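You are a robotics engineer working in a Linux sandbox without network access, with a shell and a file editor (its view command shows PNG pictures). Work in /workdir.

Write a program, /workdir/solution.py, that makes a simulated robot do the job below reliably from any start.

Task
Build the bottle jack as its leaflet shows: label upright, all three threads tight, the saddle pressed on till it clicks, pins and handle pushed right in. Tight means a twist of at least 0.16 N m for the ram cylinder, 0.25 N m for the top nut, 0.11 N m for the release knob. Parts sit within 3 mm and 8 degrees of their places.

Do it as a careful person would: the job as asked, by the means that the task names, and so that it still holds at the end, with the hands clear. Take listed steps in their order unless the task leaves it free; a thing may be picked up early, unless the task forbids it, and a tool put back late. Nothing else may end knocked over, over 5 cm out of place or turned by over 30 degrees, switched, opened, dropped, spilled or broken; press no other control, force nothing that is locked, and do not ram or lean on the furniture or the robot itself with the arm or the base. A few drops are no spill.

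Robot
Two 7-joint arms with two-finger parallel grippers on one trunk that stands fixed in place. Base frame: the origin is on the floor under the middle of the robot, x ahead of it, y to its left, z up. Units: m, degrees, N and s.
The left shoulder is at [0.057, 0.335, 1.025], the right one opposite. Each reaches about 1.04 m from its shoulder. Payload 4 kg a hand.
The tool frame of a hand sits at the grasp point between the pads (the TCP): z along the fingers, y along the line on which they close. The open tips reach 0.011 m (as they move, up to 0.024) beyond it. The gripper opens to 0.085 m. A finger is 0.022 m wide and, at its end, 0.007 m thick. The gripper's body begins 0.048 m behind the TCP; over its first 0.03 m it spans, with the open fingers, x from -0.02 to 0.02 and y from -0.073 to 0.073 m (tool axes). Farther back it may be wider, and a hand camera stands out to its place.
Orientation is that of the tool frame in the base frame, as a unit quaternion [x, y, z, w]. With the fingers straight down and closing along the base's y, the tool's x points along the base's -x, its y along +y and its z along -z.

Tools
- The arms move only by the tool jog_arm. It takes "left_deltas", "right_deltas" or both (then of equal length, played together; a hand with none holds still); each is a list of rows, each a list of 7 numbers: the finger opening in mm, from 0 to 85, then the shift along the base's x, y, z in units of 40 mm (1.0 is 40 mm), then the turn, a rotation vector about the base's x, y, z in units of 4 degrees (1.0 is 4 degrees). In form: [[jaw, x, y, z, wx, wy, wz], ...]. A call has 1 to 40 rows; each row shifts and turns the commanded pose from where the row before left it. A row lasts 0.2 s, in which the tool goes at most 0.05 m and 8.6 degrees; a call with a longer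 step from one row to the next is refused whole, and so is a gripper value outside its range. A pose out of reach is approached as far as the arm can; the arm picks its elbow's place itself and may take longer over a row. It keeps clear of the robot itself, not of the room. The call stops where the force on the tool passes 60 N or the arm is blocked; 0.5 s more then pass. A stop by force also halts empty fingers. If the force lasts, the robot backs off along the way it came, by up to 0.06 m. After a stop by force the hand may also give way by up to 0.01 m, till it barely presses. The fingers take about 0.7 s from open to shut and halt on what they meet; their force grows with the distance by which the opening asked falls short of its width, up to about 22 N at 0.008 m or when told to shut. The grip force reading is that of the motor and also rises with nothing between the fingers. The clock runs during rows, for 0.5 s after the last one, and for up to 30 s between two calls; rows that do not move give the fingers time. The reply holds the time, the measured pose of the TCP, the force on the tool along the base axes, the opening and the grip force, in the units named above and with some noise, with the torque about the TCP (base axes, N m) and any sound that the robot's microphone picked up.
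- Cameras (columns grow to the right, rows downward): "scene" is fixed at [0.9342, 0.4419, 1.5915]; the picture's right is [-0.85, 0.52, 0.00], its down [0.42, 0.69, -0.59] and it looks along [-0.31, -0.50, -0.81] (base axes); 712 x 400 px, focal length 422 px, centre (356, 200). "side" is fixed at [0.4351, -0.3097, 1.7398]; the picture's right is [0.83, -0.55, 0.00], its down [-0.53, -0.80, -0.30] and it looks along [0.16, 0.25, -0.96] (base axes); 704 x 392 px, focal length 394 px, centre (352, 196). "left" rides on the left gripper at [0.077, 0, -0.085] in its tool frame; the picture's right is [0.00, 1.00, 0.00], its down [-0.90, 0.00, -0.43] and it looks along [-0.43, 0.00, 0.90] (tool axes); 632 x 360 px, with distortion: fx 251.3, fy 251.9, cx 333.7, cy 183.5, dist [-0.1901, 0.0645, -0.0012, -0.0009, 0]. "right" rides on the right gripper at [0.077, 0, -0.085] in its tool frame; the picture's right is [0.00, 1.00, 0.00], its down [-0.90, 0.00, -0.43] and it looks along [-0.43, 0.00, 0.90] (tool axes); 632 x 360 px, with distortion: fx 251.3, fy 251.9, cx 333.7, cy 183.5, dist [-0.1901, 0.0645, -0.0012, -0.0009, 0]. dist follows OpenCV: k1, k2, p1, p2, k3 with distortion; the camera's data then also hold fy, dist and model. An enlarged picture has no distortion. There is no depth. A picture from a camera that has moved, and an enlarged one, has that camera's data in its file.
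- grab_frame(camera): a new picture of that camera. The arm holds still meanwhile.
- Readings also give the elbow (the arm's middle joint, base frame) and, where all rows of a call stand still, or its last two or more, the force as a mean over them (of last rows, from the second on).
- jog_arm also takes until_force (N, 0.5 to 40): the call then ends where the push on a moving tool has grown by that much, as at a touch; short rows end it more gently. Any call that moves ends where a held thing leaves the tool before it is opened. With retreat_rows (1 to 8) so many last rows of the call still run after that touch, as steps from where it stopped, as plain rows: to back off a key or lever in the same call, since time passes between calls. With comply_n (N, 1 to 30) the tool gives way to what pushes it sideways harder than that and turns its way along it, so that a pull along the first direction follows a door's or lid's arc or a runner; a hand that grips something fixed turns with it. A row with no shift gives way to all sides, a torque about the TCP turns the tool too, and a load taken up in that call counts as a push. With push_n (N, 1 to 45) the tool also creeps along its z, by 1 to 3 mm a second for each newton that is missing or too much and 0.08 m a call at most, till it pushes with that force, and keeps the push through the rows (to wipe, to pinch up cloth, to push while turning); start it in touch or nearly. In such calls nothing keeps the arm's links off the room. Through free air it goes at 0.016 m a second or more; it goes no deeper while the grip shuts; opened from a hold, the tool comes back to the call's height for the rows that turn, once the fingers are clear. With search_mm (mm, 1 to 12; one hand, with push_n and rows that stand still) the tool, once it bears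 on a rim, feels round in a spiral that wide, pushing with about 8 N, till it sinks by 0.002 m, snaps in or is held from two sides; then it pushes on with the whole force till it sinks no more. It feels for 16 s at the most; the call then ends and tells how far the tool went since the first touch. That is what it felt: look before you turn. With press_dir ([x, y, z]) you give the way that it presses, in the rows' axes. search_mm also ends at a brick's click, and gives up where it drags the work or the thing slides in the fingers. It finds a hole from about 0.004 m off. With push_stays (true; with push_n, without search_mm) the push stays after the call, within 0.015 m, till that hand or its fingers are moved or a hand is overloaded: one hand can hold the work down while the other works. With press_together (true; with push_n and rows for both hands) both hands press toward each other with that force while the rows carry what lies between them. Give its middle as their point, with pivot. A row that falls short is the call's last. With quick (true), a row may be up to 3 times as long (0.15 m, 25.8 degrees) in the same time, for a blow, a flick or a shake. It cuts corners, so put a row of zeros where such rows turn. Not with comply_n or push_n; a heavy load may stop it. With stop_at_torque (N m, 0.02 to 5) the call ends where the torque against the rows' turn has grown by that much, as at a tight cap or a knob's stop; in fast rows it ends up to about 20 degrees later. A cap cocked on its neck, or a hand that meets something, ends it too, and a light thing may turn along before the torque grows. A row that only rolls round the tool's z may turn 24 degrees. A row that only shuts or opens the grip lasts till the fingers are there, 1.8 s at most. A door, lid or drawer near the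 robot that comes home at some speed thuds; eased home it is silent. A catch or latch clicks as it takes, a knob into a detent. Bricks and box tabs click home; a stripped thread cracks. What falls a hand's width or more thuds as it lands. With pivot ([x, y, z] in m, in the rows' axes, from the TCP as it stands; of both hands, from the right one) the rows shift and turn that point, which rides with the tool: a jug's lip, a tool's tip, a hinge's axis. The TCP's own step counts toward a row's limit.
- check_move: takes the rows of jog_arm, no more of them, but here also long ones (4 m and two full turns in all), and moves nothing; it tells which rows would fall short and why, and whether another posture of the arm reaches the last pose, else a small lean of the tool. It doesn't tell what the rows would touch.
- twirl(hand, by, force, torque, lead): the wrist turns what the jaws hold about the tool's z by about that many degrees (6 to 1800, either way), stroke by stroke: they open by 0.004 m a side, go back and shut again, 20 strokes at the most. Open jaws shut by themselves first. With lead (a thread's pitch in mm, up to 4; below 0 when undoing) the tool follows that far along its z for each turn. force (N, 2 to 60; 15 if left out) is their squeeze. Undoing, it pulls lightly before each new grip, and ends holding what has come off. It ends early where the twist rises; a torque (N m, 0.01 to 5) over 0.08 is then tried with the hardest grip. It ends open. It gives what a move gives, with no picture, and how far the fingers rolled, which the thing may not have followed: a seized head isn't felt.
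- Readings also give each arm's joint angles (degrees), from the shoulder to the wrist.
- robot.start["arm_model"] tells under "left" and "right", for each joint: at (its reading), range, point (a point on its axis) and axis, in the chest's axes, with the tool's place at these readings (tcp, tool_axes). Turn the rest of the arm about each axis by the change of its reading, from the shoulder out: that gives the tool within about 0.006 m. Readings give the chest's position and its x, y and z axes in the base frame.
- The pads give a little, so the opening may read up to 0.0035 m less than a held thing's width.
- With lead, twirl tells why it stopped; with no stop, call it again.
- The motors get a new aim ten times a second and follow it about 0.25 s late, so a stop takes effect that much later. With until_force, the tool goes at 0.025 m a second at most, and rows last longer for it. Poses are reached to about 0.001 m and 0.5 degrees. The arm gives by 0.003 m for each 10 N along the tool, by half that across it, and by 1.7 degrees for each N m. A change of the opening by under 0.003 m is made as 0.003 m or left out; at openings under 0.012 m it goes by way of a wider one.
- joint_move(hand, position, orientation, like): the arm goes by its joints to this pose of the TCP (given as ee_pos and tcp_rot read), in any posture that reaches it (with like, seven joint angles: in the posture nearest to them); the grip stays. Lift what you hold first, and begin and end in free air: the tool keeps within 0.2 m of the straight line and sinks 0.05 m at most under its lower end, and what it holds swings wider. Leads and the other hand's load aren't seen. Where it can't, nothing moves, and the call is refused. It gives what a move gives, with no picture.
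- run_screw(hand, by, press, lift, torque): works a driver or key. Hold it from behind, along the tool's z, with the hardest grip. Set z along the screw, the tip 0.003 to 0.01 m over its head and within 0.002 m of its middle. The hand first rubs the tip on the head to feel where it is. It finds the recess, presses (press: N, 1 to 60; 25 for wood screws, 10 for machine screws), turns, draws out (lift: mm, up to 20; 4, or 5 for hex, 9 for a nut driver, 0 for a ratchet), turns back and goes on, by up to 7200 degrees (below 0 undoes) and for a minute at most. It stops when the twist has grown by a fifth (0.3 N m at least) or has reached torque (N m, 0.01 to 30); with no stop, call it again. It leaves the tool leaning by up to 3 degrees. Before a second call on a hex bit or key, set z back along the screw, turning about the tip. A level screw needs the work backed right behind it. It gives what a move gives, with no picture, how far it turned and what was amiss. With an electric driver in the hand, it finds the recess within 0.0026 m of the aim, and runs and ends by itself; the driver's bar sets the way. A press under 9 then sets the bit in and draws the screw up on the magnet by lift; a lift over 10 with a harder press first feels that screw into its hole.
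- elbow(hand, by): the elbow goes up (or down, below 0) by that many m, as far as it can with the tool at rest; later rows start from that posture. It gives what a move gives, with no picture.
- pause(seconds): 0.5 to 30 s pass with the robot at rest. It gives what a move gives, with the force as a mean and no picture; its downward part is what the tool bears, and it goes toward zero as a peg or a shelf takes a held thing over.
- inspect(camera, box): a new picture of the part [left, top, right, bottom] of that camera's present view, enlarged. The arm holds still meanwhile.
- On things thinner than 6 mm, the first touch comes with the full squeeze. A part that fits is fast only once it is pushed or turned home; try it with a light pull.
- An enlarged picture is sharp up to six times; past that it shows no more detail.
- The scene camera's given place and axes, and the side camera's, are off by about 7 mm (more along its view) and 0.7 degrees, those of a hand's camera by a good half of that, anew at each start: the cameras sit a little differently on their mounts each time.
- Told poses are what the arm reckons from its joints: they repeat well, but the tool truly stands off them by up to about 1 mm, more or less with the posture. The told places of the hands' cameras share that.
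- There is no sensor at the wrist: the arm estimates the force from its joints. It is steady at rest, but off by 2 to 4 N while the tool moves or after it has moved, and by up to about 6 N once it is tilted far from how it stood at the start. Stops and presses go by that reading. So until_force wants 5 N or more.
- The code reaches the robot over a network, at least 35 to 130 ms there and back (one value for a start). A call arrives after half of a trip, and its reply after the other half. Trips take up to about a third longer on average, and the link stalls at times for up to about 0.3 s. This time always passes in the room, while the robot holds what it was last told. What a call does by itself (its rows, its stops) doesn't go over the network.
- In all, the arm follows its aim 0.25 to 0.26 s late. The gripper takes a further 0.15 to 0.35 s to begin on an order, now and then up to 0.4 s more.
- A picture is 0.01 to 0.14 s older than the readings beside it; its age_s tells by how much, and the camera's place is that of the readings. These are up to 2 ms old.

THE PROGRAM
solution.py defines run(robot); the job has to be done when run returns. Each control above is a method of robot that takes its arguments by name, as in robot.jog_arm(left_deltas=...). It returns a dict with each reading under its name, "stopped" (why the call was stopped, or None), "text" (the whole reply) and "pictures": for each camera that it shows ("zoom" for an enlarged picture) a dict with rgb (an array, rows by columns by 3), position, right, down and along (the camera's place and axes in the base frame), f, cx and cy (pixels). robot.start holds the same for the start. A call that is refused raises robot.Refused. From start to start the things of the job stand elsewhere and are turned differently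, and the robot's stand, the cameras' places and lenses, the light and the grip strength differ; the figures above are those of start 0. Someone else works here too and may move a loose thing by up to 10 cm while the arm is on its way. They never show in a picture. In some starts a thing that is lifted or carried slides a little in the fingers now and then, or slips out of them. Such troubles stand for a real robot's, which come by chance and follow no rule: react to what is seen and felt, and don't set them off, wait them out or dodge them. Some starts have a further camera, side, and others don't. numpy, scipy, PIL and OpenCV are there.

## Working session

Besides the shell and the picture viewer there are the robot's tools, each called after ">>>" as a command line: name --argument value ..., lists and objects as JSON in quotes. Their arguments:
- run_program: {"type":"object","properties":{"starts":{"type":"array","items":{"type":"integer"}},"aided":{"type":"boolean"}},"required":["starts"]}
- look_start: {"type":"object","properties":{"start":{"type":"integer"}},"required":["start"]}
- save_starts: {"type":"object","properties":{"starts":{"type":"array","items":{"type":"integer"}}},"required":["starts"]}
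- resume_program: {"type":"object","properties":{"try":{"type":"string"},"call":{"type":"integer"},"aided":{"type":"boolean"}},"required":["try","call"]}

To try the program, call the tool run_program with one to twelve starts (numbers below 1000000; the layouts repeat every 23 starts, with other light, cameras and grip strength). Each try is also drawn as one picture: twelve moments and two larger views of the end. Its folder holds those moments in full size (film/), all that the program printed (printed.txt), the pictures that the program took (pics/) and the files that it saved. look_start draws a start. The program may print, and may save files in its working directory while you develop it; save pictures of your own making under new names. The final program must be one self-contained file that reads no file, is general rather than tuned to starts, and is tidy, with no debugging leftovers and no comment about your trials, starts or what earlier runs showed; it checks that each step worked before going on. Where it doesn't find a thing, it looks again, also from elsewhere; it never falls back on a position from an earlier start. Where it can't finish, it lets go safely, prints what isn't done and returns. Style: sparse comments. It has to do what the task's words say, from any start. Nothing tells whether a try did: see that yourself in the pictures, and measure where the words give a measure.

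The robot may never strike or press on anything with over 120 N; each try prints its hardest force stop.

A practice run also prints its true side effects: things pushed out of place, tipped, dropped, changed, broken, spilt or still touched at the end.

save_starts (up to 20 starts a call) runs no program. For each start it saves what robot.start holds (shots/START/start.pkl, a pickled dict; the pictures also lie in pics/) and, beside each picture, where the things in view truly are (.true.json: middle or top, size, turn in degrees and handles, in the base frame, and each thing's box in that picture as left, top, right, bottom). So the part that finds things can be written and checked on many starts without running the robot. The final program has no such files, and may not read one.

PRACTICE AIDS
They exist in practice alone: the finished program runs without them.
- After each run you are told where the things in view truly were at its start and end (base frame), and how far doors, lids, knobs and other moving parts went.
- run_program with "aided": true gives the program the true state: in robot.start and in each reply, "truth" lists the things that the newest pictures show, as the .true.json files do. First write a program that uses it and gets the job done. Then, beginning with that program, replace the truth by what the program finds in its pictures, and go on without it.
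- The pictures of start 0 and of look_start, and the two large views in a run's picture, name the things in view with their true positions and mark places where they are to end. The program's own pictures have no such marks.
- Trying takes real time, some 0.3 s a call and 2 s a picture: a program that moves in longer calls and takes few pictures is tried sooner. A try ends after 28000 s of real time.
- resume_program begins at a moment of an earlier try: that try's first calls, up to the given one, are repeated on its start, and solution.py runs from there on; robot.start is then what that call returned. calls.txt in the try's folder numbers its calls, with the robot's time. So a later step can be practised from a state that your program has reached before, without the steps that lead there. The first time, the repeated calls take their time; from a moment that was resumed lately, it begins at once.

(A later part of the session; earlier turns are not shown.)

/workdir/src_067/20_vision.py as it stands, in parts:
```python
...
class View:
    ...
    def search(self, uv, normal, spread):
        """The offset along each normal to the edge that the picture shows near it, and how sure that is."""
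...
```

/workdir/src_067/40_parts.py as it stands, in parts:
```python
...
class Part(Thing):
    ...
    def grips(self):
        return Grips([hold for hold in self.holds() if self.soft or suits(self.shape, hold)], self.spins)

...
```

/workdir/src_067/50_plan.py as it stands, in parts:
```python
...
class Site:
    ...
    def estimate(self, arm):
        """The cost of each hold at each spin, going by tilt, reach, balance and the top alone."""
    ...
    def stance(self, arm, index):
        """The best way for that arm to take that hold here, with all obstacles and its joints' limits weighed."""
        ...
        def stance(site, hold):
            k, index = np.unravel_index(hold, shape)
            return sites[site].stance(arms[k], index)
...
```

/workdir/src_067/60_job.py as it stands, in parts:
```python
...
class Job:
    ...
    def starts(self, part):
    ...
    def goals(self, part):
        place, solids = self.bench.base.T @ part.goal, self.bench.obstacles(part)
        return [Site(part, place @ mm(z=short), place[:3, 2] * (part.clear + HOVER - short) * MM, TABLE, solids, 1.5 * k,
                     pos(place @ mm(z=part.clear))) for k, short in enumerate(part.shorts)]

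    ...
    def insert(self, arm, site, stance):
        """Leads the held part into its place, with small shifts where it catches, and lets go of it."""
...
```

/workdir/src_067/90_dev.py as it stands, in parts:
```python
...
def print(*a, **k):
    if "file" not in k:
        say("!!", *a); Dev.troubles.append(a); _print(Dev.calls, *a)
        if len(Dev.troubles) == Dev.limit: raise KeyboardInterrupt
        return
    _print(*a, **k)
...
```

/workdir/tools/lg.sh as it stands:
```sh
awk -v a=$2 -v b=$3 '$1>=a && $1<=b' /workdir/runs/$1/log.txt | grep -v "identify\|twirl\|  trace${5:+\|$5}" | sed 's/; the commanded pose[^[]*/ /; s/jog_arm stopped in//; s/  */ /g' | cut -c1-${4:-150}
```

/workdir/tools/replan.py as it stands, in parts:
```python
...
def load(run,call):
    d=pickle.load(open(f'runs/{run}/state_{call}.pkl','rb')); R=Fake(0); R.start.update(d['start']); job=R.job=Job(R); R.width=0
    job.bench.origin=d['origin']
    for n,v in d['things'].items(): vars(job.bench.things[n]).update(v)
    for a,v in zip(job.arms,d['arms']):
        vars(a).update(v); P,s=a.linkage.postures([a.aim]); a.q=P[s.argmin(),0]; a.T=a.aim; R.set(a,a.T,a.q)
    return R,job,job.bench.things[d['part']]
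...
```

```bash
cd /workdir && ls runs | tail -80 | tr '\n' ' '; echo; for r in runs/0[56]*_start*; do [ -f $r/log.txt ] || continue; awk -v r=$(basename $r) '/INSTALL saddle/{on=1} /INSTALL plunger/{on=0} on&&/stuck at|let go at|bear|press saddle/{s=s "|" substr($0,12,70)} END{if(s) print r, s}' $r/log.txt | sed 's/  */ /g' | cut -c1-420; done
```

```text
042_start14 043_start14 044_start14 045_start0 045_start14 046_start0 047_start4 048_start11 048_start4 048_start8 049_start8 050_start11 050_start4 050_start8 051_start8 052_start8 053_start8 054_start8 055_start8 056_start0 056_start1 056_start11 056_start14 056_start8 057_start0 057_start1 057_start11 057_start14 057_start20 057_start3 057_start8 058_start8 059_start8 060_start3 061_start8 062_start10 062_start12 062_start2 062_start21 062_start22 062_start3 062_start5 062_start6 062_start7 062_start9 063_start8 064_start1 064_start10 064_start11 064_start12 064_start14 064_start3 064_start8 064_start9 065_start12 065_start13 065_start2 065_start21 065_start22 065_start3 065_start5 065_start6 065_start7 065_start9 066_start1 066_start11 066_start15 066_start18 066_start4 066_start8 067_start25 067_start28 067_start29 067_start30 067_start35 067_start39 067_start40 067_start42 067_start44 067_start45 
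057_start0 | let go at [0.5 0. 1.2] F [-1.3 -0.5 -0.2]| press saddle (20, 12) 0.8| press saddle (30, 12) 0.8| press saddle (40, 12) 0.9| press saddle (20, 12) 1.6| press saddle (30, 12) 1.0| press saddle (40, 12) 0.8| press saddle (20, 12) 1.7| press saddle (30, 12) 1.5| press saddle (40, 12) 1.7| press saddle (20, 12) 1.8| press saddle (30, 12) 0.9| press saddle (40, 12) 0.8| press saddle (20, 12) 1.8| press saddle 
057_start1 | let go at [ 0.5 -0.3 1.6] F [ 0.6 0.1 -0.3]| press saddle (20, 12) 0.4
057_start11 | let go at [0. 0.5 1.3] F [-0.6 0.7 0.1]| press saddle (20, 12) 1.3| press saddle (30, 12) 1.7| press saddle (40, 12) 1.7| press saddle (20, 12) 1.6| press saddle (30, 12) 1.8| press saddle (40, 12) 1.7| press saddle (20, 12) 1.7| press saddle (30, 12) 1.7| press saddle (40, 12) 1.7| press saddle (20, 12) 1.7| press saddle (30, 12) 1.6| press saddle (40, 12) 1.6| press saddle (20, 12) 1.7| press saddle (
057_start14 | let go at [0.8 0.4 1.3] F [ 0.3 -0.1 0.8]| press saddle (20, 12) 0.3
057_start20 | let go at [-0.2 -0.6 2.7] F [-1.8 5.6 -1.7]| press saddle (20, 12) 0.2
062_start10 | let go at [ 0.9 -0. 2. ] F [ 3. -0.8 2.8]| press saddle (25,) 0.3
065_start12 | let go at [0.5 0.2 1.9] F [0.5 4.2 0.5]| bear 48 [inf] 6 click [-0.4 -0.2 -1.2][-4 -2 20] [-0.1 0.0 -1.1][0 0| press saddle 48 0.6
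065_start13 | let go at [ 0.3 -0.5 1.3] F [-0.4 3.4 -0.3]| bear 48 [inf] 5 click [0.1 0.2 -1.1][-3 -1 20] [0.1 -0.3 -1.0][0 1 -| press saddle 48 0.7
065_start2 | let go at [0.9 0.3 1.6] F [-1.9 -0.7 -0.9]| bear 48 [inf] 5 click [-0.3 0.3 -1.0][-2 3 20] [-0.2 0.4 -0.9][0 0 1| press saddle 48 0.8
065_start21 | let go at [ 0.2 -0. 1.4] F [-0.6 0.7 0.3]| bear 48 [inf] 7 click [-0.2 -0.1 -1.4][-4 -2 29] [0.2 0.0 -1.2][0 1 | press saddle 48 0.6
065_start22 | let go at [-139. 11.4 -154.3] F [-0.6 1.9 -1.3]| let go at [ 0.2 -0.2 3.6] F [ 0.5 -1.9 0.4]| bear 48 [inf] 4 click [-0.2 -0.4 -1.1][-3 -2 11] [-0.5 -0.4 -1.0][1 | press saddle 48 0.2
065_start3 | let go at [ 0.2 -0.3 1.4] F [ 0.1 3.6 -1.7]| bear 48 [inf] 7 click [0.1 0.0 -1.2][-4 3 28] [0.1 0.3 -1.0][-1 0 0]| press saddle 48 0.4
065_start6 | let go at [-0.3 0.1 1.2] F [-1.3 -1.6 1.6]| bear 48 [inf] 6 click [-0.3 0.2 -1.2][-3 1 20] [-0.1 0.4 -1.1][-1 0 | press saddle 48 0.3
065_start7 | let go at [0.2 0.2 1.7] F [-0.4 -0.7 2.2]| bear 48 [inf] 6 click [-0.3 0.2 -1.3][-4 -1 20] [-0.1 0.1 -1.2][0 1 | press saddle 48 0.6
065_start9 | let go at [0.6 0.3 1.6] F [ 1. -0.2 -0.4]| bear 48 [inf] 7 click [0.0 -0.2 -1.4][-2 -1 24] [-0.3 -0.4 -1.2][1 2| press saddle 48 1.0
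067_start39 | stuck at [ 0.6 0.6 10.1] entry 10| stuck at [ 0.6 0.7 10.2] entry 10| stuck at [-0.2 -1.8 10. ] entry 10| stuck at [ 0.9 0.1 10. ] entry 10| stuck at [-0.8 0.1 10. ] entry 10| stuck at [ 1.3 -0.5 10.1] entry 10| stuck at [ 1.1 2.8 10.1] entry 10| stuck at [-0.2 -3.1 10.1] entry 10| stuck at [-2. 0.8 9.8] entry 10| stuck at [ 2.9 -0.7 10.1] entry 10| let go at [-153. 17.5 -154.7] F [-2.7 0.7 -2.3]| stuck
067_start44 | let go at [-0.3 -0.2 1.3] F [ 1.4 -1.4 -1. ]| bear 48 [inf] 4 click [0.1 0.0 -1.1][-1 -1 14] [0.0 0.4 -1.0][1 0 1]| press saddle 48 0.4
067_start45 | let go at [0.8 0.1 1.4] F [-0.7 2.3 0.6]| bear 48 [inf] 5 click [-0.3 0.4 -1.0][-2 -3 15] [-0.1 0.3 -0.9][0 -1| press saddle 48 0.9
```

```bash
cd /workdir && sh tools/lg.sh 067_start39 815 935 190 "squeeze\|trace"; grep -n "saddle" runs/065_start22/log.txt | head -40 | cut -c1-170
```

```text
 820 1707 bear 20 [16.3] 6 [0.5 -0.3 -17.0][0 0 2] [-0.5 -0.3 -16.9][0 0 0]
 823 1719 row 27 (right hand): touch [] [[-0.9, -0.7, 0.3]]
 825 1723 press wiper ring 20 1.4
 826 1723 base s0.6/0.6x6 moved [ 0.5 0. -0.1] yaw 1.2 e[ 0.8 -0.4 -0. ] y-89 t0
 827 1723 height wiper ring 0.0 e[-0.1 -1.3 0. ] y169 t0
 827 1723 INSTALL saddle
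 827 1723 PLAN saddle to goal right tilt 15/15 w36 cost 1.3 0s
 834 1732 spot saddle s0.57/0.57x10 moved [-1.1 1.5 0. ] e[0.6 0. 0. ] y13 t0
 845 1748 load saddle True s0.03/0.56x14 slid [ 1. -0.1 5.9] [ 0.1 -1. -0. ] e[ 0.8 0.4 -0.2] y43 t1
 846 1748 base s0.66/0.66x1 moved [-0.3 -0.3 -0.1] yaw 1.5 e[ 0.8 -0.5 -0. ] y-89 t0
 847 1748 place s0.62/0.62x1 [0.4 0.2 0. ] [0. 0. 0.]
 848 1751 row 11 (right hand): touch [] [[-3.5, -0.4, -0.6]]
 848 1751 stuck at [ 0.6 0.6 10.1] entry 10
 853 1754 load saddle True s0.57/0.57x14 slid [-0. 0. 0.] [ 0. -0. 0.] e[ 0.4 -0. -0.5] y43 t0
 854 1754 base s0.66/0.66x1 moved [-0. -0.1 -0.1] yaw 1.5 e[ 0.8 -0.6 -0. ] y-89 t0
 855 1754 place s0.62/0.62x1 [ 0.3 -0.1 0. ] [0. 0. 0.]
 856 1758 row 13 (right hand): touch [] [[-2.7, -0.2, -0.2]]
 856 1758 stuck at [ 0.6 0.7 10.2] entry 10
 861 1762 load saddle True s0.61/0.61x14 slid [-0. -0. 0.] [-0. -0.1 0. ] e[ 0.9 -0. -0.2] y43 t1
 862 1762 base s0.65/0.65x1 moved [-0.4 -0.1 -0. ] yaw 1.5 e[ 0.4 -0.7 -0. ] y-89 t0
 863 1762 place s0.64/0.64x1 [ 0.2 -0.4 -0. ] [0. 0. 0.]
 864 1765 row 10 (right hand): touch [] [[-1.8, 0.6, -0.1]]
 864 1765 stuck at [-0.2 -1.8 10. ] entry 10
 869 1768 load saddle True s0.56/0.56x14 slid [-0. 0. 0.] [ 0. -0.1 -0. ] e[1. 0.6 0.1] y43 t1
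 870 1768 base s0.66/0.66x1 moved [0.2 0.2 0. ] yaw 1.5 e[ 0.6 -0.5 -0. ] y-89 t0
 871 1768 place s0.63/0.63x1 [ 0.4 -0.1 0. ] [0. 0. 0.]
 872 1772 row 11 (right hand): touch [] [[-3.2, 0.4, -1.3]]
 872 1772 stuck at [ 0.9 0.1 10. ] entry 10
 877 1775 load saddle True s0.61/0.61x14 slid [-0. 0. 0.] [ 0. -0. 0.] e[ 0.9 -0.2 -0. ] y43 t1
 878 1775 base s0.65/0.65x6 moved [ 0.3 -0.1 -0. ] yaw 1.5 e[ 0.9 -0.6 -0. ] y-89 t0
 879 1775 place s0.64/0.64x1 [ 0.3 -0.3 -0. ] [0. 0. 0.]
 880 1779 row 14 (right hand): touch [] [[-2.9, -0.8, -3.1]]
 880 1779 stuck at [-0.8 0.1 10. ] entry 10
 885 1783 load saddle True s0.56/0.56x14 slid [ 0. -0. 0.] [-0. -0. 0.] e[ 0.5 -0. -0.2] y42 t1
 886 1783 base s0.63/0.64x6 moved [-0.3 -0. 0. ] yaw 1.5 e[ 0.6 -0.6 -0. ] y-89 t0
 887 1783 place s0.65/0.65x1 [ 0.3 -0.1 0. ] [0. 0. 0.]
 888 1787 row 15 (right hand): touch [] [[-3.5, 1.6, -1.0]]
 888 1787 stuck at [ 1.3 -0.5 10.1] entry 10
 893 1790 load saddle True s0.55/0.55x14 slid [-0. -0. 0.] [ 0. -0. -0.] e[ 1.1 -0.1 -0. ] y43 t1
 894 1790 base s0.66/0.66x1 moved [0.1 0.3 0. ] yaw 1.6 e[ 0.8 -0.4 -0. ] y-89 t0
 895 1790 place s0.61/0.61x1 [0.5 0.2 0. ] [0. 0. 0.]
 896 1794 row 14 (right hand): touch [] [[-1.4, 1.1, -2.5]]
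 896 1794 stuck at [ 1.1 2.8 10.1] entry 10
 901 1799 load saddle True s0.57/0.57x14 slid [-0. 0. 0.] [ 0. -0. 0.] e[ 0.8 0.4 -0.6] y42 t0
 902 1799 base s0.64/0.64x6 moved [-0.1 -0.2 -0. ] yaw 1.5 e[ 0.7 -0.5 -0. ] y-89 t0
 903 1799 place s0.63/0.63x1 [ 0.3 -0.1 0. ] [0. 0. 0.]
 904 1802 row 10 (right hand): touch [] [[-1.9, 2.2, -0.3]]
 904 1802 stuck at [-0.2 -3.1 10.1] entry 10
 909 1808 load saddle True s0.57/0.57x14 slid [-0. 0. 0.] [ 0. -0. 0.] e[ 1. 0.5 -0.4] y42 t1
 910 1808 base s0.67/0.67x1 moved [-0.1 0.2 0. ] yaw 1.5 e[ 0.6 -0.3 -0. ] y-89 t0
 911 1808 place s0.62/0.62x1 [0.4 0. 0. ] [0. 0. 0.]
 912 1811 row 11 (right hand): touch [] [[-3.2, -1.4, -0.5]]
 912 1811 stuck at [-2. 0.8 9.8] entry 10
 917 1814 load saddle True s0.58/0.58x14 slid [ 0. -0. 0.] [0. 0. 0.] e[ 1. 0.7 -0.4] y43 t1
 918 1814 base s0.67/0.67x1 moved [ 0. -0.2 -0. ] yaw 1.5 e[ 0.6 -0.5 -0. ] y-89 t0
 919 1814 place s0.62/0.62x1 [ 0.4 -0.2 -0. ] [0. 0. 0.]
 920 1819 row 16 (right hand): touch [] [[-3.3, 1.7, -2.9]]
 920 1819 stuck at [ 2.9 -0.7 10.1] entry 10
 921 1821 !! saddle: the saddle does not go in
 929 1829 load saddle True s0.72/0.72x1 slid [-0. 0. 0.] [-0. -0. 0.] e[ 0.9 0.8 -0.3] y12 t1
 930 1832 let go at [-153. 17.5 -154.7] F [-2.7 0.7 -2.3]
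14:  44    17  identify saddle False rough [0.08] zoom [] 
23:  60    17  identify saddle True rough [0.57, 0.24, 0.23, 0.2] zoom [0.58] [823.  -76.9 750. ] yaw -0 e[ 1.  -1.9 -0. ] y13 t0
176: 505  1156 INSTALL saddle
177: 505  1156 PLAN saddle to goal right tilt 30/30 w36 cost 2.0 0s
178: 511  1164  spot saddle s0.74/0.74x1 moved [-1.2  1.3 -0. ] e[-0.2 -0.6 -0. ] y13 t0
180: 522  1179   load saddle True s0.78/0.78x1 slid [-0.1  0.   0. ] [-0.1 -0.3  0. ] e[-0.5  0.1  0.3] y80 t0
184: 531  1188   load saddle True s0.78/0.78x1 slid [-0. -0.  0.] [-0. -0.  0.] e[ 0.6 -0.1 -0.3] y80 t0
188: 540  1198   load saddle True s0.79/0.79x1 slid [-0.  0.  0.] [-0. -0.  0.] e[ 0.  -0.1 -0. ] y80 t0
192: 549  1207   load saddle True s0.78/0.78x1 slid [-0.1 -0.   0. ] [-0.  -0.5  0. ] e[-0.7 -0.4  0.1] y80 t1
196: 558  1216   load saddle True s0.8/0.8x1 slid [-0.  0.  0.] [-0.  -0.3  0. ] e[ 0.3  0.1 -0.6] y80 t1
200: 566  1223   load saddle True s0.77/0.77x1 slid [-0.  0.  0.] [-0.  -0.1  0. ] e[-0.4 -0.1 -0.5] y81 t1
204: 575  1232   load saddle True s0.79/0.79x1 slid [-0. -0.  0.] [-0. -0.  0.] e[0.1 0.4 0.2] y80 t1
208: 584  1242   load saddle True s0.79/0.79x1 slid [-0.  0.  0.] [-0. -0.  0.] e[-0.4  0.1  0.3] y80 t1
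212: 593  1251   load saddle True s0.78/0.78x1 slid [-0. -0.  0.] [-0. -0. -0.] e[-0.4  0.5 -0.1] y80 t1
216: 601  1258   load saddle True s0.79/0.79x1 slid [-0.  0.  0.] [-0. -0.  0.] e[-0.4  0.1 -0.4] y80 t1
220: 606  1265 !! saddle: the saddle does not go in
221: 613  1273   load saddle True s0.82/0.82x1 slid [-0. -0.  0.] [-0.  0.  0.] e[ 0.7 -0.2 -0.1] y29 t0
223: 652  1319  identify saddle True rough [0.82, 0.06] zoom [0.71] [527.2 -26.9 750. ] yaw 15 e[ 1.2 -0.9 -0. ] y29 t0
225: 652  1319 PLAN saddle to goal left tilt 15/15 w36 cost 1.4 0s
226: 663  1350  spot saddle s0.73/0.73x1 moved [-0.3  0.2  0. ] e[ 0.8 -0.8  0. ] y29 t0
228: 679  1383   load saddle True s0.74/0.74x1 slid [-0.1 -0.  -0. ] [ 0.  -0.6  0. ] e[ 0.4 -0.8  0.1] y5 t0
232: 688  1393   load saddle True s0.74/0.74x1 slid [-0. -0. -0.] [ 0.  -0.2 -0. ] e[ 0.  -0.4 -0.2] y6 t0
236: 697  1403   load saddle True s0.75/0.75x1 slid [ 0.  0. -0.] [ 0.  -0.1 -0. ] e[ 0.7 -1.  -0.1] y5 t0
239: 706  1413   load saddle True s0.74/0.74x1 slid [ 0.  0. -0.] [ 0. -0. -0.] e[ 0.2 -1.3  0.3] y5 t0
245: 713  1421  height saddle 1.0 s0.68/0.69x3 e[-0.1 -1.  -0.1] y5 t0
250: 728  1448  press saddle 48 0.2
252: 730  1448  height saddle 0.7 s0.83/0.85x2 e[-0.2 -0.5  0.6] y5 t0
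```

```bash
cd /workdir && cat > tools/tries.py <<'E'
import glob,re,sys,collections
out=collections.defaultdict(list)
for f in sorted(sum((glob.glob(f'runs/{p}*/log.txt') for p in sys.argv[1:]),[])):
    n=0;name=None
    for l in open(f):
        m=re.search(r'  load (.*?) (True|False)',l)
        if m: name=m[1]
        if '  place ' in l: n+=1
        if 'let go at' in l or '!!' in l:
            if n: out[name].append(str(n)+('x' if '!!' in l else ''))
            n=0
for k,v in out.items(): print(k,' '.join(v))
E
python3 tools/tries.py 057 062 064 065 066 067; cat runs/067_start39/*.json 2>/dev/null | head -5; ls runs/067_start39 | head -20
```

```text
release knob 1 1 1 1 1 1 1 1 8 1 1 1 1 1 1 1x 1 1 1 1 1 1 1 1 1 1 1 1 1 1 1 3 1 1 8 1 1
O-ring 1 1 1 1 1 1 1 1 1 1 1 1 1 1 1 1 1 1 1 1 1 1 1 1 1 1 1 1 1 1 1 1 1 1 1 1 1 1
ram cylinder 1 1 3 1 1 1 1 1 1 1 1 3 1 1 1 1 2 1 1 1 1 1 1 1 1 1 7 1 1 1 3 1 3 10x 1 1 1 1 1
oil tank 1 10x 10x 4 1 1 1 1 1 1 1 1 1 1 1 1 1 1 1 1 1 1 1 1 1 1 1 1
ram 1 3 1 1x 1 1 1 1 3 1 8 1 3 1 1 1 1 3 10x 1 1 1 1 1
top nut 1 1 1 1 1 1 1 1 1 1 1 1 1 3 1 1 1 1 1 1 1 1 1
wiper ring 1 1 1 1 1 1 1 1 1 1 1 1 1 1 1 1 1 1 1 1 1 1 1 1 1 1 1 1 1 1 1 1 1 1x 1 1 1 1 1 1x 1 1 1 1 1 1 1 1 1 1 1 1 1 1 1 1 1 1 1
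saddle 1 1 1 1 1 1 1 1 1 1 10x 4 1 1 1 1 10x 10x 10x 10x 10x 10x 10x 1 1
plunger 1 1 1 1 1 1 1 1 1 1 1 1 1 1 1
lever 1 3 2 3 2 1 1 1 4 10x 2 1 1 1
post pin 1 1 1 1 1 1 1 1 1 1 1 1 1
plunger pin 1 1 1 1 1 1 1 1 1 1 1 1
handle 1 8 3 3 10x 1 1 8 1 10x 1 1 1
calls.txt
film
film.png
log.txt
pics
printed.txt
rec.pkl
solution.py
state_1085.pkl
state_1111.pkl
state_1122.pkl
state_114.pkl
state_1161.pkl
state_1278.pkl
state_1309.pkl
state_14.pkl
state_1426.pkl
state_1457.pkl
state_1574.pkl
state_1600.pkl
```

```bash
cd /workdir && grep -n "CHAOS\| ram \|!!" runs/067_start39/log.txt | grep -v cylinder | cut -c1-190 | head -40; sed -n 176,246p runs/065_start22/log.txt | cut -c1-150
```

```text
11:  40    18  identify ram 0.62  rough [0.67] zoom [0.62] [690.4 208.6 820.5] yaw -4 t0 e[ 1.4 -1.4  0.5] y-95 t0
66: 192   408 CHAOS O-ring [689.8 -16.5 846.8]
67: 192   408 !! O-ring: chaos
132: 434   926 CHAOS oil tank [695.4 329.6 818.8]
133: 434   926 !! oil tank: chaos
154: 514  1036 PLAN ram to goal left tilt 30/30 w24 cost 1.3 0s
155: 520  1046  spot ram s0.65/0.65x1 moved [-0.4 -0.5  0. ] e[ 1.  -1.9  0.5] y-95 t0
157: 525  1055 CHAOS ram [690.7 207.8 907.6]
158: 525  1055 !! ram: chaos
159: 558  1095  identify ram 0  rough [0.05] zoom [] 
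160: 558  1095  identify ram 0  rough [0.15] zoom [] 
161: 560  1095  identify ram 0.55  rough [0.55, 0.54, 0.3, 0.27] zoom [0.55] [728.4 113.9 769.8] yaw -67 t90 e[ 0.4 -2.1 -0.2] y-157 t90
162: 568  1095  identify ram 0 askew rough [0.32, 0.28, 0.26, 0.25] zoom [0.16, 0.19, 0.15, 0.17] 
164: 568  1095 PLAN ram to stop [525.  -27.3 740. ] left tilt 30/60 w24 cost 13.2 1s
165: 581  1154  spot ram s0.48/0.48x10 moved [-0.2  1.5  0. ] e[ 0.2 -0.6 -0.2] y-157 t90
167: 593  1173   load ram True s0.35/0.58x14 slid [-1.6 -0.   0.9] [ 0.  -0.3  0.1] e[0.1 0.3 0.1] y-27 t180
169: 596  1179 PLAN ram to goal right tilt 15/15 w24 cost 0.7 0s
170: 611  1216  spot ram s0.49/0.49x10 moved [ 0.2 -1.2  0. ] e[ 0.3 -0.5 -0.5] y-27 t180
172: 628  1249   load ram True s0.12/0.44x14 slid [-11.5  -0.3   2.6] [  0.2 -12.6  -0.1] e[ 1.3 -0.1 -0.2] y20 t168
178: 636  1264  height ram -0.1 s0.43/0.43x3 e[ 0.8 -1.1  0.3] y20 t180
200: 704  1513 CHAOS wiper ring [599.4 213.7 799.5]
201: 704  1513 !! wiper ring: chaos
285: 921  1821 !! saddle: the saddle does not go in
343:1070  2007 !! saddle: the saddle does not go in
352:1121  2069 !! saddle: the saddle is no longer in the fingers
412:1263  2236 !! saddle: the saddle does not go in
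471:1411  2418 !! saddle: the saddle does not go in
529:1559  2596 !! saddle: the saddle does not go in
587:1697  2746 !! saddle: the saddle does not go in
645:1845  2925 !! saddle: the saddle does not go in
646:1845  2925 !! Stopped because the saddle could not be fitted. Not done: saddle, plunger, lever, post pin, plunger pin, handle
 505  1156 INSTALL saddle
 505  1156 PLAN saddle to goal right tilt 30/30 w36 cost 2.0 0s
 511  1164  spot saddle s0.74/0.74x1 moved [-1.2  1.3 -0. ] e[-0.2 -0.6 -0. ] y13 t0
 513  1168   squeeze [(0.0, 35.6, 27.1)] F [-0.4  3.5 -1.3] off [-0.   0.1  0. ]
 522  1179   load saddle True s0.78/0.78x1 slid [-0.1  0.   0. ] [-0.1 -0.3  0. ] e[-0.5  0.1  0.3] y80 t0
 523  1179   base s0.73/0.73x1 moved [-0.2 -0.5 -0.1] yaw 6.9 e[-0.5 -0.4 -0.1] y-83 t0
 524  1179   place s0.3/0.3x1 [ 0. -0.  0.] [0. 0. 0.]
 525  1183    jog_arm stopped in row 16 (right hand): touch; the commanded pose now lies on the row's line, as f [] [[0.3, -0.2, -1.1]]
 531  1188   load saddle True s0.78/0.78x1 slid [-0. -0.  0.] [-0. -0.  0.] e[ 0.6 -0.1 -0.3] y80 t0
 532  1188   base s0.73/0.73x1 moved [0.3 0.2 0. ] yaw 6.9 e[-0.2 -0.2 -0.1] y-83 t0
 533  1188   place s0.34/0.34x1 [ 0. -0.  0.] [0. 0. 0.]
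 534  1193    jog_arm stopped in row 16 (right hand): touch; the commanded pose now lies on the row's line, as f [] [[-0.2, -0.6, -2.1]]
 540  1198   load saddle True s0.79/0.79x1 slid [-0.  0.  0.] [-0. -0.  0.] e[ 0.  -0.1 -0. ] y80 t0
 541  1198   base s0.72/0.72x1 moved [-0.2 -0.3 -0. ] yaw 7.0 e[-0.4 -0.4 -0.1] y-83 t0
 542  1198   place s0.33/0.33x1 [ 0. -0.  0.] [0. 0. 0.]
 543  1202    jog_arm stopped in row 15 (right hand): touch; the commanded pose now lies on the row's line, as f [] [[-0.6, 0.4, -1.3]]
 549  1207   load saddle True s0.78/0.78x1 slid [-0.1 -0.   0. ] [-0.  -0.5  0. ] e[-0.7 -0.4  0.1] y80 t1
 550  1207   base s0.7/0.7x1 moved [-0.1  0.  -0. ] yaw 6.9 e[-0.5 -0.4 -0.1] y-83 t0
 551  1207   place s0.32/0.32x1 [-0. -0.  0.] [0. 0. 0.]
 552  1211    jog_arm stopped in row 16 (right hand): touch; the commanded pose now lies on the row's line, as f [] [[-0.5, -0.4, -1.7]]
 558  1216   load saddle True s0.8/0.8x1 slid [-0.  0.  0.] [-0.  -0.3  0. ] e[ 0.3  0.1 -0.6] y80 t1
 559  1216   base s0.71/0.71x1 moved [ 0.2 -0.2 -0. ] yaw 6.9 e[-0.3 -0.6 -0.1] y-83 t0
 560  1216   place s0.33/0.33x1 [-0. -0.  0.] [0. 0. 0.]
 561  1220    jog_arm stopped in row 11 (right hand): touch; the commanded pose now lies on the row's line, as f [] [[-1.1, -1.7, -0.6]]
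 566  1223   load saddle True s0.77/0.77x1 slid [-0.  0.  0.] [-0.  -0.1  0. ] e[-0.4 -0.1 -0.5] y81 t1
 567  1223   base s0.71/0.71x1 moved [-0.2  0.1  0. ] yaw 6.9 e[-0.5 -0.5 -0.1] y-83 t0
 568  1223   place s0.34/0.34x1 [-0. -0.  0.] [0. 0. 0.]
 569  1227    jog_arm stopped in row 15 (right hand): touch; the commanded pose now lies on the row's line, as f [] [[-1.8, 0.1, -0.6]]
 575  1232   load saddle True s0.79/0.79x1 slid [-0. -0.  0.] [-0. -0.  0.] e[0.1 0.4 0.2] y80 t1
 576  1232   base s0.74/0.74x1 moved [0.3 0.2 0. ] yaw 6.9 e[-0.2 -0.3 -0. ] y-83 t0
 577  1232   place s0.33/0.33x1 [-0. -0.  0.] [0. 0. 0.]
 578  1236    jog_arm stopped in row 16 (right hand): touch; the commanded pose now lies on the row's line, as f [] [[-0.1, -0.9, -1.7]]
 584  1242   load saddle True s0.79/0.79x1 slid [-0.  0.  0.] [-0. -0.  0.] e[-0.4  0.1  0.3] y80 t1
 585  1242   base s0.72/0.72x1 moved [-0.   0.1 -0. ] yaw 6.9 e[-0.2 -0.3 -0.1] y-83 t0
 586  1242   place s0.32/0.32x1 [ 0. -0.  0.] [0. 0. 0.]
 587  1246    jog_arm stopped in row 16 (right hand): touch; the commanded pose now lies on the row's line, as f [] [[0.2, 1.0, -0.7]]
 593  1251   load saddle True s0.78/0.78x1 slid [-0. -0.  0.] [-0. -0. -0.] e[-0.4  0.5 -0.1] y80 t1
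 594  1251   base s0.72/0.72x1 moved [-0.   0.1  0. ] yaw 6.9 e[-0.3 -0.1 -0.1] y-83 t0
 595  1251   place s0.33/0.33x1 [-0. -0.  0.] [0. 0. 0.]
 596  1255    jog_arm stopped in row 15 (right hand): touch; the commanded pose now lies on the row's line, as f [] [[-1.5, -0.4, -2.3]]
 601  1258   load saddle True s0.79/0.79x1 slid [-0.  0.  0.] [-0. -0.  0.] e[-0.4  0.1 -0.4] y80 t1
 602  1258   base s0.72/0.72x1 moved [-0.1 -0.2 -0. ] yaw 6.9 e[-0.4 -0.3 -0.1] y-83 t0
 603  1258   place s0.35/0.35x1 [ 0. -0.  0.] [0. 0. 0.]
 604  1262    jog_arm stopped in row 15 (right hand): touch; the commanded pose now lies on the row's line, as f [] [[-1.4, -0.8, -2.6]]
 606  1265 !! saddle: the saddle does not go in
 613  1273   load saddle True s0.82/0.82x1 slid [-0. -0.  0.] [-0.  0.  0.] e[ 0.7 -0.2 -0.1] y29 t0
 614  1276   let go at [-139.    11.4 -154.3] F [-0.6  1.9 -1.3]
 652  1319  identify saddle True rough [0.82, 0.06] zoom [0.71] [527.2 -26.9 750. ] yaw 15 e[ 1.2 -0.9 -0. ] y29 t0
 652  1319 survey 10s missing []
 652  1319 PLAN saddle to goal left tilt 15/15 w36 cost 1.4 0s
 663  1350  spot saddle s0.73/0.73x1 moved [-0.3  0.2  0. ] e[ 0.8 -0.8  0. ] y29 t0
 665  1354   squeeze [(0.0, 35.6, 27.0)] F [ 1.4 -1.2  1.3] off [ 0.  -0.3  0.2]
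 679  1383   load saddle True s0.74/0.74x1 slid [-0.1 -0.  -0. ] [ 0.  -0.6  0. ] e[ 0.4 -0.8  0.1] y5 t0
 680  1383   base s0.72/0.72x1 moved [ 0.1 -1.4 -0. ] yaw 6.9 e[-0.2 -1.6  0. ] y-83 t0
 681  1383   place s0.51/0.51x1 [ 0.2  0.1 -0. ] [0. 0. 0.]
 682  1387    jog_arm stopped in row 16 (left hand): touch; the commanded pose now lies on the row's line, as fa [] [[-0.9, 0.1, 1.9]]
 688  1393   load saddle True s0.74/0.74x1 slid [-0. -0. -0.] [ 0.  -0.2 -0. ] e[ 0.  -0.4 -0.2] y6 t0
 689  1393   base s0.69/0.69x1 moved [ 0.1  0.3 -0. ] yaw 6.9 e[-0.1 -1.3 -0. ] y-83 t0
 690  1393   place s0.49/0.49x1 [ 0.2 -0.   0. ] [0. 0. 0.]
 691  1397    jog_arm stopped in row 15 (left hand): touch; the commanded pose now lies on the row's line, as fa [] [[0.8, -1.4, 0.6]]
 697  1403   load saddle True s0.75/0.75x1 slid [ 0.  0. -0.] [ 0.  -0.1 -0. ] e[ 0.7 -1.  -0.1] y5 t0
 698  1403   base s0.7/0.7x1 moved [-0.2  0.   0. ] yaw 6.9 e[-0.3 -1.3 -0. ] y-83 t0
 699  1403   place s0.46/0.46x1 [0.1 0.1 0. ] [0. 0. 0.]
 706  1413   load saddle True s0.74/0.74x1 slid [ 0.  0. -0.] [ 0. -0. -0.] e[ 0.2 -1.3  0.3] y5 t0
 707  1413   base s0.69/0.69x1 moved [ 0.5 -0.2  0. ] yaw 6.9 e[ 0.2 -1.5  0. ] y-83 t0
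 708  1413   place s0.44/0.44x1 [ 0.2 -0.   0. ] [0. 0. 0.]
 709  1417   let go at [ 0.2 -0.2  3.6] F [ 0.5 -1.9  0.4]
 711  1421  finish
 712  1421   base s0.68/0.68x1 moved [-0.5 -0.2 -0.1] yaw 6.8 e[-0.3 -1.6 -0. ] y-83 t0
 713  1421  height saddle 1.0 s0.68/0.69x3 e[-0.1 -1.  -0.1] y5 t0
 719  1433   base s0.78/0.78x1 moved [0.1 1.4 0. ] yaw 6.9 e[-0.2 -0.2 -0. ] y-83 t0
```

```bash
cd /workdir && export OMP_NUM_THREADS=1 OPENBLAS_NUM_THREADS=1; cat tools/rec.py | head -70; python3 - <<'E'
import pickle,numpy as np
R=pickle.load(open('runs/065_start22/rec.pkl','rb'))
for r in R:
    if r['kind']=='shot' and r['call'] in (522,523,524,531,533,540,542,549,551,560,679,681,708,713):
        print(r['call'],[(t['name'],np.round(np.array(t['centre'])*1000,1).tolist(),t['tilt']) for t in r['truth'] if t['name'] in('ram','saddle','base','top nut','ram cylinder','wiper ring')])
E
```

```text
import sys,os
sys.path.insert(0,'/workdir/tools')
from dev import *
class Rec:
    def __init__(s,run):
        s.dir=sorted(glob.glob('/workdir/runs/*_start*'))[-1] if run=='-' else sorted(glob.glob(f'/workdir/runs/{run}*'))[0]
        s.rec=pickle.load(open(s.dir+'/rec.pkl','rb'))
        fs=sorted(glob.glob(s.dir+'/pics/*_zoom.png'),key=lambda f:int(os.path.basename(f).split('_')[0]))
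        s.shots=[r for r in s.rec if r['kind']=='shot']
        if len(fs)!=len(s.shots): print('count',len(fs),len(s.shots))
        for r,f in zip(s.shots[::-1],fs[::-1]): r['file']=f
        s.by={r['call']:r for r in s.shots}
    def view(s,call):
        r=s.by[call]; pads,body=gripper(int(round(r['opening'])))
        v=View(dict(rgb=np.array(Image.open(r['file']).convert('RGB')),f=r['f'],cx=r['centre'][0]+.5,cy=r['centre'][1]+.5),r['T'],[x.moved(r['tool']) for x in pads+body[:-3]],r['white'])
        v.tool=r['tool']; v.truth=r['truth']; return v
    def bench(s,call):
        b=Bench()
        r=[r for r in s.rec if 'state' in r and r['call']<=call][-1]
        for n,(T,f) in r['state'].items(): b.things[n].T,b.things[n].fitted=T,f
        b.origin=b.base.T; return b
    def sheet(s,calls,nc=3):
        ims=[]
        for c in calls:
            c=min(s.by,key=lambda k:abs(k-c)); ims.append(overlay(s.view(c),[],text=str(c)))
        sheet(ims,nc)
if __name__=='__main__':
    Rec(sys.argv[1]).sheet([int(a) for a in sys.argv[2:]],min(3,len(sys.argv)-2))
def mosaics(R,call):
    out=[]; pads,body=gripper(85)
    for r in [r for r in R.rec if r['kind']=='mosaic' and r['call']<=call][-2:]:
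        rgb=cv2.imdecode(r['png'],1); v=View(dict(rgb=rgb,f=r['f'],cx=r['centre'][0]+.5,cy=r['centre'][1]+.5),r['T'],[x.moved(r['tool']) for x in pads+body[:-3]],r['white'])
        v.blank=np.unpackbits(r['blank'])[:rgb.shape[0]*rgb.shape[1]].reshape(rgb.shape[:2])>0
        H,W=rgb.shape[:2]; G=np.stack([*np.meshgrid(np.arange(W),np.arange(H))],-1).reshape(-1,2); P=apply(v.T,np.c_[(G-v.centre)/v.f,np.ones(len(G))]*(v.eye[2]-TABLE))
        v.blank=cv2.dilate((cv2.dilate(hidden(P,v.eye,v.screens).reshape(H,W).astype(np.uint8),np.ones((7,7)))|v.blank).astype(np.uint8),np.ones((5,5)))>0; out.append(v)
    return out
522 [('wiper ring', [662.0, -24.0, 901.0], 50), ('ram cylinder', [666.0, -21.0, 815.0], 0), ('top nut', [666.0, -21.0, 876.0], 0)]
523 [('wiper ring', [662.0, -24.0, 901.0], 50), ('ram cylinder', [666.0, -21.0, 815.0], 0), ('top nut', [666.0, -21.0, 876.0], 0)]
524 [('wiper ring', [662.0, -24.0, 901.0], 50), ('ram cylinder', [666.0, -21.0, 815.0], 0), ('top nut', [666.0, -21.0, 876.0], 0)]
531 [('wiper ring', [663.0, -23.0, 901.0], 44), ('ram cylinder', [666.0, -21.0, 815.0], 0), ('top nut', [666.0, -21.0, 876.0], 0)]
533 [('wiper ring', [663.0, -23.0, 901.0], 44), ('ram cylinder', [666.0, -21.0, 815.0], 0), ('top nut', [666.0, -21.0, 876.0], 0)]
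540 [('wiper ring', [663.0, -23.0, 901.0], 43), ('ram cylinder', [666.0, -21.0, 815.0], 0), ('top nut', [666.0, -21.0, 876.0], 0)]
542 [('wiper ring', [663.0, -23.0, 901.0], 43), ('ram cylinder', [666.0, -21.0, 815.0], 0), ('top nut', [666.0, -21.0, 876.0], 0)]
549 [('wiper ring', [663.0, -23.0, 901.0], 44), ('ram cylinder', [666.0, -21.0, 815.0], 0), ('top nut', [666.0, -21.0, 876.0], 0)]
551 [('wiper ring', [663.0, -23.0, 901.0], 44), ('ram cylinder', [666.0, -21.0, 815.0], 0), ('top nut', [666.0, -21.0, 876.0], 0)]
560 [('wiper ring', [663.0, -23.0, 901.0], 45), ('ram cylinder', [666.0, -21.0, 815.0], 0), ('top nut', [666.0, -21.0, 876.0], 0)]
679 [('wiper ring', [664.0, -22.0, 902.0], 35), ('ram cylinder', [666.0, -21.0, 815.0], 0), ('top nut', [666.0, -21.0, 876.0], 0)]
681 [('wiper ring', [664.0, -22.0, 902.0], 35), ('ram cylinder', [666.0, -21.0, 815.0], 0), ('top nut', [666.0, -21.0, 876.0], 0)]
708 [('wiper ring', [665.0, -22.0, 901.0], 29), ('ram cylinder', [666.0, -21.0, 815.0], 0), ('top nut', [666.0, -21.0, 876.0], 0)]
713 [('wiper ring', [666.0, -21.0, 887.0], 0), ('ram cylinder', [666.0, -21.0, 815.0], 0), ('top nut', [666.0, -21.0, 876.0], 0)]
```

```bash
cd /workdir && grep -n "CHAOS\|!!" runs/067_start40/log.txt | cut -c1-150; sh tools/lg.sh 067_start40 880 1030 170 "squeeze\|trace\|  base"
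```

```text
29:  81   100 CHAOS release knob [523.3  -7.7 783.9]
30:  81   100 !! release knob: chaos
98: 286   562 !! ram cylinder: the ram cylinder is not on the jack
126: 397   751 !! ram cylinder: the ram cylinder is no longer in the fingers
190: 566   978 !! ram cylinder: the ram cylinder does not go in
218: 685  1297 CHAOS oil tank [ 665.8  124.7 1034.7]
219: 685  1297 !! oil tank: chaos
338:1084  2090 !! wiper ring: the wiper ring did not get to its place
381:1249  2370 !! wiper ring: the wiper ring did not get to its place
424:1418  2636 !! wiper ring: the wiper ring did not get to its place
435:1484  2750 !! wiper ring: the left hand met something on its way in
456:1590  2946 !! wiper ring: the left hand met something on its way in
499:1781  3303 !! wiper ring: the wiper ring did not get to its place
515:1870  3457 !! wiper ring: the left hand met something on its way in
531:1958  3612 !! wiper ring: the left hand met something on its way in
532:1958  3612 !! Stopped because the wiper ring could not be fitted. Not done: wiper ring, saddle, plunger, lever, post pin, plunger pin, handle
 881 1616 height oil tank -0.2 s0.58/0.58x3 e[ 0.1 0.8 -0.4] y-91 t0
 882 1616 label -1 True True
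 882 1616 INSTALL ram
 882 1616 PLAN ram to goal left tilt 15/15 w24 cost 0.9 0s
 888 1627 spot ram s0.66/0.66x1 moved [-0.7 -3.1 0. ] e[-0.7 -2. 0.5] y-100 t0
 901 1652 load ram True s0.23/0.66x2 slid [-4.5 -0.2 0.8] [ 0.2 -7. -0.1] e[0.7 0.3 0.4] y28 t7
 903 1652 place s0.43/0.43x1 [-0.3 -0.3 -0. ] [0. 0. 0.]
 905 1663 let go at [ 0. -0.7 3.4] F [ 1.7 4.8 -0.4]
 907 1668 finish
 909 1668 height ram 1.7 s0.7/0.7x3 e[-0.4 -0.6 2.3] y26 t0
 909 1668 INSTALL top nut
 909 1668 PLAN top nut to goal left tilt 15/15 w44 cost 1.3 0s
 914 1675 spot top nut s0.58/0.58x10 moved [-0.4 -0.3 0. ] e[0. 0.4 0. ] y-85 t0
 928 1702 load top nut True s0.56/0.59x14 slid [ 0.1 -0. -0. ] [ 0. -0.2 0. ] e[ 0.3 -0.6 0.8] y120 t0
 930 1702 place s0.7/0.7x1 [ 0.7 1.3 -0. ] [0. 0. 0.]
 931 1709 let go at [-0.1 0.8 4.7] F [-0.9 1.8 -2.1]
 933 1712 finish
 943 1731 height top nut 3.5 s0.58/0.6x3 e[-0.2 -0.4 -0.4] y120 t0
 952 1857 height top nut -0.9 s0.63/0.65x2 e[-0.4 0.1 -0.8] y68 t0
 952 1857 INSTALL wiper ring
 952 1857 PLAN wiper ring to goal left tilt 15/42 w4 cost 2.2 0s
 965 1890 spot wiper ring s0.85/0.85x1 moved [-0.4 -0.2 -0.1] e[-0.1 0.3 0.8] y-103 t27
 976 1911 load wiper ring True s0.65/0.65x1 slid [0.1 0. 0. ] [-0.1 -1.1 1. ] e[0. 0.1 0.8] y-92 t3
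 978 1911 place s0.57/0.57x1 [0.1 0.3 0. ] [0. 0. 0.]
 986 1926 load wiper ring True s0.59/0.59x1 slid [-0.8 0.7 0.9] [-3. -0.9 -1.3] e[-0. 0.5 0.1] y-46 t5
 987 1929 row 11 (left hand): touch [] [[-1.1, 0.3, -2.6]]
 987 1929 let go at [-154.8 -0.4 -140.3] F [-1.1 0.3 -2.6]
 989 1933 PLAN wiper ring to stop [493.9 -5.5 740. ] left tilt 25/25 w4 cost 5.9 0s
 995 1944 spot wiper ring s0.69/0.69x1 moved [0.8 0. 0. ] e[0.7 0.5 0.1] y-46 t0
1003 1955 load wiper ring True s0.64/0.64x1 slid [ 0.2 -0.1 -0.1] [ 0.2 -0.6 0.2] e[-0.2 0.4 0.1] y-44 t0
1004 1958 let go at [-154.9 -1.3 -144.3] F [ 0.2 0.7 -0.6]
1006 1962 PLAN wiper ring to stop [493.9 -5.5 740. ] left tilt 25/25 w4 cost 5.9 0s
1008 1963 spot wiper ring s0.63/0.63x10 moved [ 1. -0.3 0. ] e[0.9 0.2 0.1] y-42 t0
1016 1978 load wiper ring True s0.64/0.64x1 slid [ 0.1 -0. -0.1] [ 0.3 -0.7 0.3] e[-0.1 -0.5 0.4] y-41 t1
1017 1982 let go at [-155.2 -1.1 -144.8] F [-1.5 2.2 1.4]
1019 1985 PLAN wiper ring to stop [493.9 -5.5 740. ] left tilt 25/25 w4 cost 5.9 0s
1021 1986 spot wiper ring s0.66/0.66x1 moved [-0. -0.3 0. ] e[0.9 0.2 0.1] y-40 t0
1029 1997 load wiper ring True s0.6/0.6x1 slid [ 0. -0. -0.] [ 0.3 -0.7 0.1] e[-0. 0.2 0.2] y-39 t0
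1030 2000 let go at [-155.4 -0.4 -145. ] F [-1.9 1.9 -0.5]
```

```bash
cd /workdir && export OMP_NUM_THREADS=1 OPENBLAS_NUM_THREADS=1; cat tools/replan.py; cat tools/ed.py; python3 - <<'E'
import sys; sys.path.insert(0,'tools')
from replan import *
R,job,part=load('067_start40',989)
print(part.name,part.T.round(3))
st=job.starts(part)[0]; g=job.goals(part)[0]
for k,h in enumerate(part.grips.holds):
    print(k,np.round(h.cost,1),[ (round(float(s.estimate(a)[:,k].min()),1), round(float(s.stance(a,k).cost),1)) for s in (st,g) for a in job.arms])
E
```

```text
import sys; sys.path.insert(0,'tools')
from fake import *
def load(run,call):
    d=pickle.load(open(f'runs/{run}/state_{call}.pkl','rb')); R=Fake(0); R.start.update(d['start']); job=R.job=Job(R); R.width=0
    job.bench.origin=d['origin']
    for n,v in d['things'].items(): vars(job.bench.things[n]).update(v)
    for a,v in zip(job.arms,d['arms']):
        vars(a).update(v); P,s=a.linkage.postures([a.aim]); a.q=P[s.argmin(),0]; a.T=a.aim; R.set(a,a.T,a.q)
    return R,job,job.bench.things[d['part']]
if __name__=='__main__':
    np.set_printoptions(suppress=True,linewidth=200)
    R,job,part=load(sys.argv[1],int(sys.argv[2])); m=job.plan(part); arm=m.pick.arm
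    Bench.spot=lambda *a:None; R.width=m.pick.hold.width
    jm=R.joint_move
    def j(hand,position,orientation,like):
        if hand==arm.name: print(np.round(like),np.round(position,3),np.round(Rotation.from_quat(orientation).as_matrix()[:,2],2),np.round(Rotation.from_quat(orientation).as_matrix()[:,0],2))
        return jm(hand,position,orientation,like)
    R.joint_move=j; job.take(part,m.start,m.pick); print('taken',arm.q.round(),pos(arm.T).round(3)); job.travel(arm,m.place.postures[:,-1],m.place.look); print(arm.linkage.range.T)
def sub(f,*pairs):
    p='/workdir/src/'+f; s=open(p).read()
    for a,b in zip(pairs[::2],pairs[1::2]):
        assert s.count(a)==1,(f,s.count(a),a[:80]); s=s.replace(a,b)
    open(p,'w').write(s)
def between(f,a,b,new):
    p='/workdir/src/'+f; s=open(p).read(); assert s.count(a)==1,(f,s.count(a),a)
    i=s.index(a); j=s.index(b,i+1) if b else len(s); open(p,'w').write(s[:i]+new+s[j:])
wiper ring [[ 0.966 -0.259 -0.     0.494]
 [ 0.259  0.966  0.    -0.005]
 [-0.     0.     1.     0.74 ]
 [ 0.     0.     0.     1.   ]]
0 0.0 [(0.2, 0.2), (0.2, 0.4), (1.0, inf), (1.1, inf)]
1 0.0 [(0.2, 0.2), (0.2, 0.5), (1.0, inf), (1.1, inf)]
2 0.0 [(0.4, 0.4), (0.4, 0.6), (1.5, inf), (1.6, inf)]
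3 0.0 [(0.4, 0.4), (0.4, 0.5), (1.5, inf), (1.6, inf)]
4 0.0 [(0.7, 0.7), (0.7, 0.8), (2.1, inf), (2.1, inf)]
5 0.0 [(0.7, 0.7), (0.7, 0.7), (2.1, inf), (2.1, inf)]
6 0.5 [(inf, inf), (inf, inf), (1.7, 2.3), (1.7, 2.3)]
7 0.5 [(inf, inf), (inf, inf), (1.7, 2.3), (1.7, 2.3)]
8 0.5 [(inf, inf), (inf, inf), (2.1, 2.7), (2.2, 2.7)]
9 0.5 [(inf, inf), (inf, inf), (2.1, 2.7), (2.2, 2.7)]
10 0.5 [(inf, inf), (inf, inf), (2.6, 3.2), (2.6, 3.2)]
11 0.5 [(inf, inf), (inf, inf), (2.6, 3.2), (2.6, 3.2)]
12 0.0 [(inf, inf), (inf, inf), (1.3, 1.8), (1.3, 1.8)]
13 0.0 [(inf, inf), (inf, inf), (1.3, 1.8), (1.3, 1.8)]
14 0.0 [(inf, inf), (inf, inf), (1.7, 2.2), (1.7, 2.2)]
15 0.0 [(inf, inf), (inf, inf), (1.7, 2.2), (1.7, 2.2)]
16 0.0 [(inf, inf), (inf, inf), (2.1, 2.6), (2.1, 2.7)]
17 0.0 [(inf, inf), (inf, inf), (2.1, 2.6), (2.1, 2.6)]
```

```bash
cd /workdir && sh tools/lg.sh 067_start40 1440 1490 170 "squeeze\|trace\|  base"; for s in 42 25; do echo == $s; grep -n "CHAOS\|!!" runs/067_start$s/log.txt | cut -c1-130; done
```

```text
1448 2663 survey 12s missing []
1448 2663 PLAN wiper ring to stop [493.9 -5.5 740. ] right tilt 25/25 w4 cost 6.1 0s
1458 2696 spot wiper ring s0.7/0.7x1 moved [-0. -0.2 0. ] e[-0.4 0.1 0.1] y-139 t0
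1469 2714 load wiper ring True s0.7/0.7x1 slid [ 0.8 -0.2 -0. ] [ 0.3 -0.7 1.2] e[-0.4 0.3 0.3] y99 t1
1470 2717 let go at [-155.2 -0.1 -145.1] F [0.6 1.6 4. ]
1472 2720 PLAN wiper ring to stop [493.9 -5.5 740. ] left tilt 25/25 w4 cost 6.2 0s
1483 2746 spot wiper ring s0.68/0.68x1 moved [0. 0.4 0. ] e[-1.1 -0.1 0.1] y100 t0
1484 2750 row 11 (left hand): touch [] [[0.3, 1.1, 0.0]]
1484 2750 !! wiper ring: the left hand met something on its way in
== 42
30:  80    94 CHAOS release knob [571.3   7.4 856.3]
31:  80    94 !! release knob: chaos
108: 276   476 CHAOS O-ring [679.2  42.2 834.3]
109: 276   476 !! O-ring: chaos
159: 437   855 CHAOS oil tank [618.5  -0.9 949.8]
160: 437   855 !! oil tank: chaos
194: 581  1124 !! oil tank: the oil tank was upside down
202: 634  1207 !! oil tank: the oil tank is no longer in the fingers
267: 887  1775 CHAOS wiper ring [406.  269.8 791.7]
268: 887  1775 !! wiper ring: chaos
311:1053  2009 !! wiper ring: the wiper ring is no longer in the fingers
331:1132  2095 !! wiper ring: the wiper ring is no longer in the fingers
383:1324  2352 !! wiper ring: the wiper ring is no longer in the fingers
399:1399  2446 !! wiper ring: the left hand met something on its way in
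405:1443  2510 !! wiper ring: the left hand met something on its way in
472:1664  2771 !! wiper ring: the wiper ring did not get to its place
539:1917  3074 !! wiper ring: the wiper ring did not get to its place
540:1917  3074 !! Stopped because the wiper ring could not be fitted. Not done: wiper ring, saddle, plunger, lever, post pin, plun
== 25
29:  84   119 !! release knob: the release knob is not where it was seen
166: 460   941 CHAOS oil tank [567.9  68.6 992. ]
167: 460   941 !! oil tank: chaos
232: 663  1406 CHAOS wiper ring [494.2 297.7 804.3]
233: 663  1406 !! wiper ring: chaos
302: 910  1725 !! wiper ring: the wiper ring did not get to its place
316: 984  1826 !! wiper ring: the wiper ring is no longer in the fingers
318: 985  1827 !! wiper ring: the left arm stopped (left hand): the held thing left the tool; the commanded pose is now the measur
347:1100  1893 !! Stopped because the wiper ring is nowhere to be seen. Not done: wiper ring, saddle, plunger, lever, post pin, pl
```

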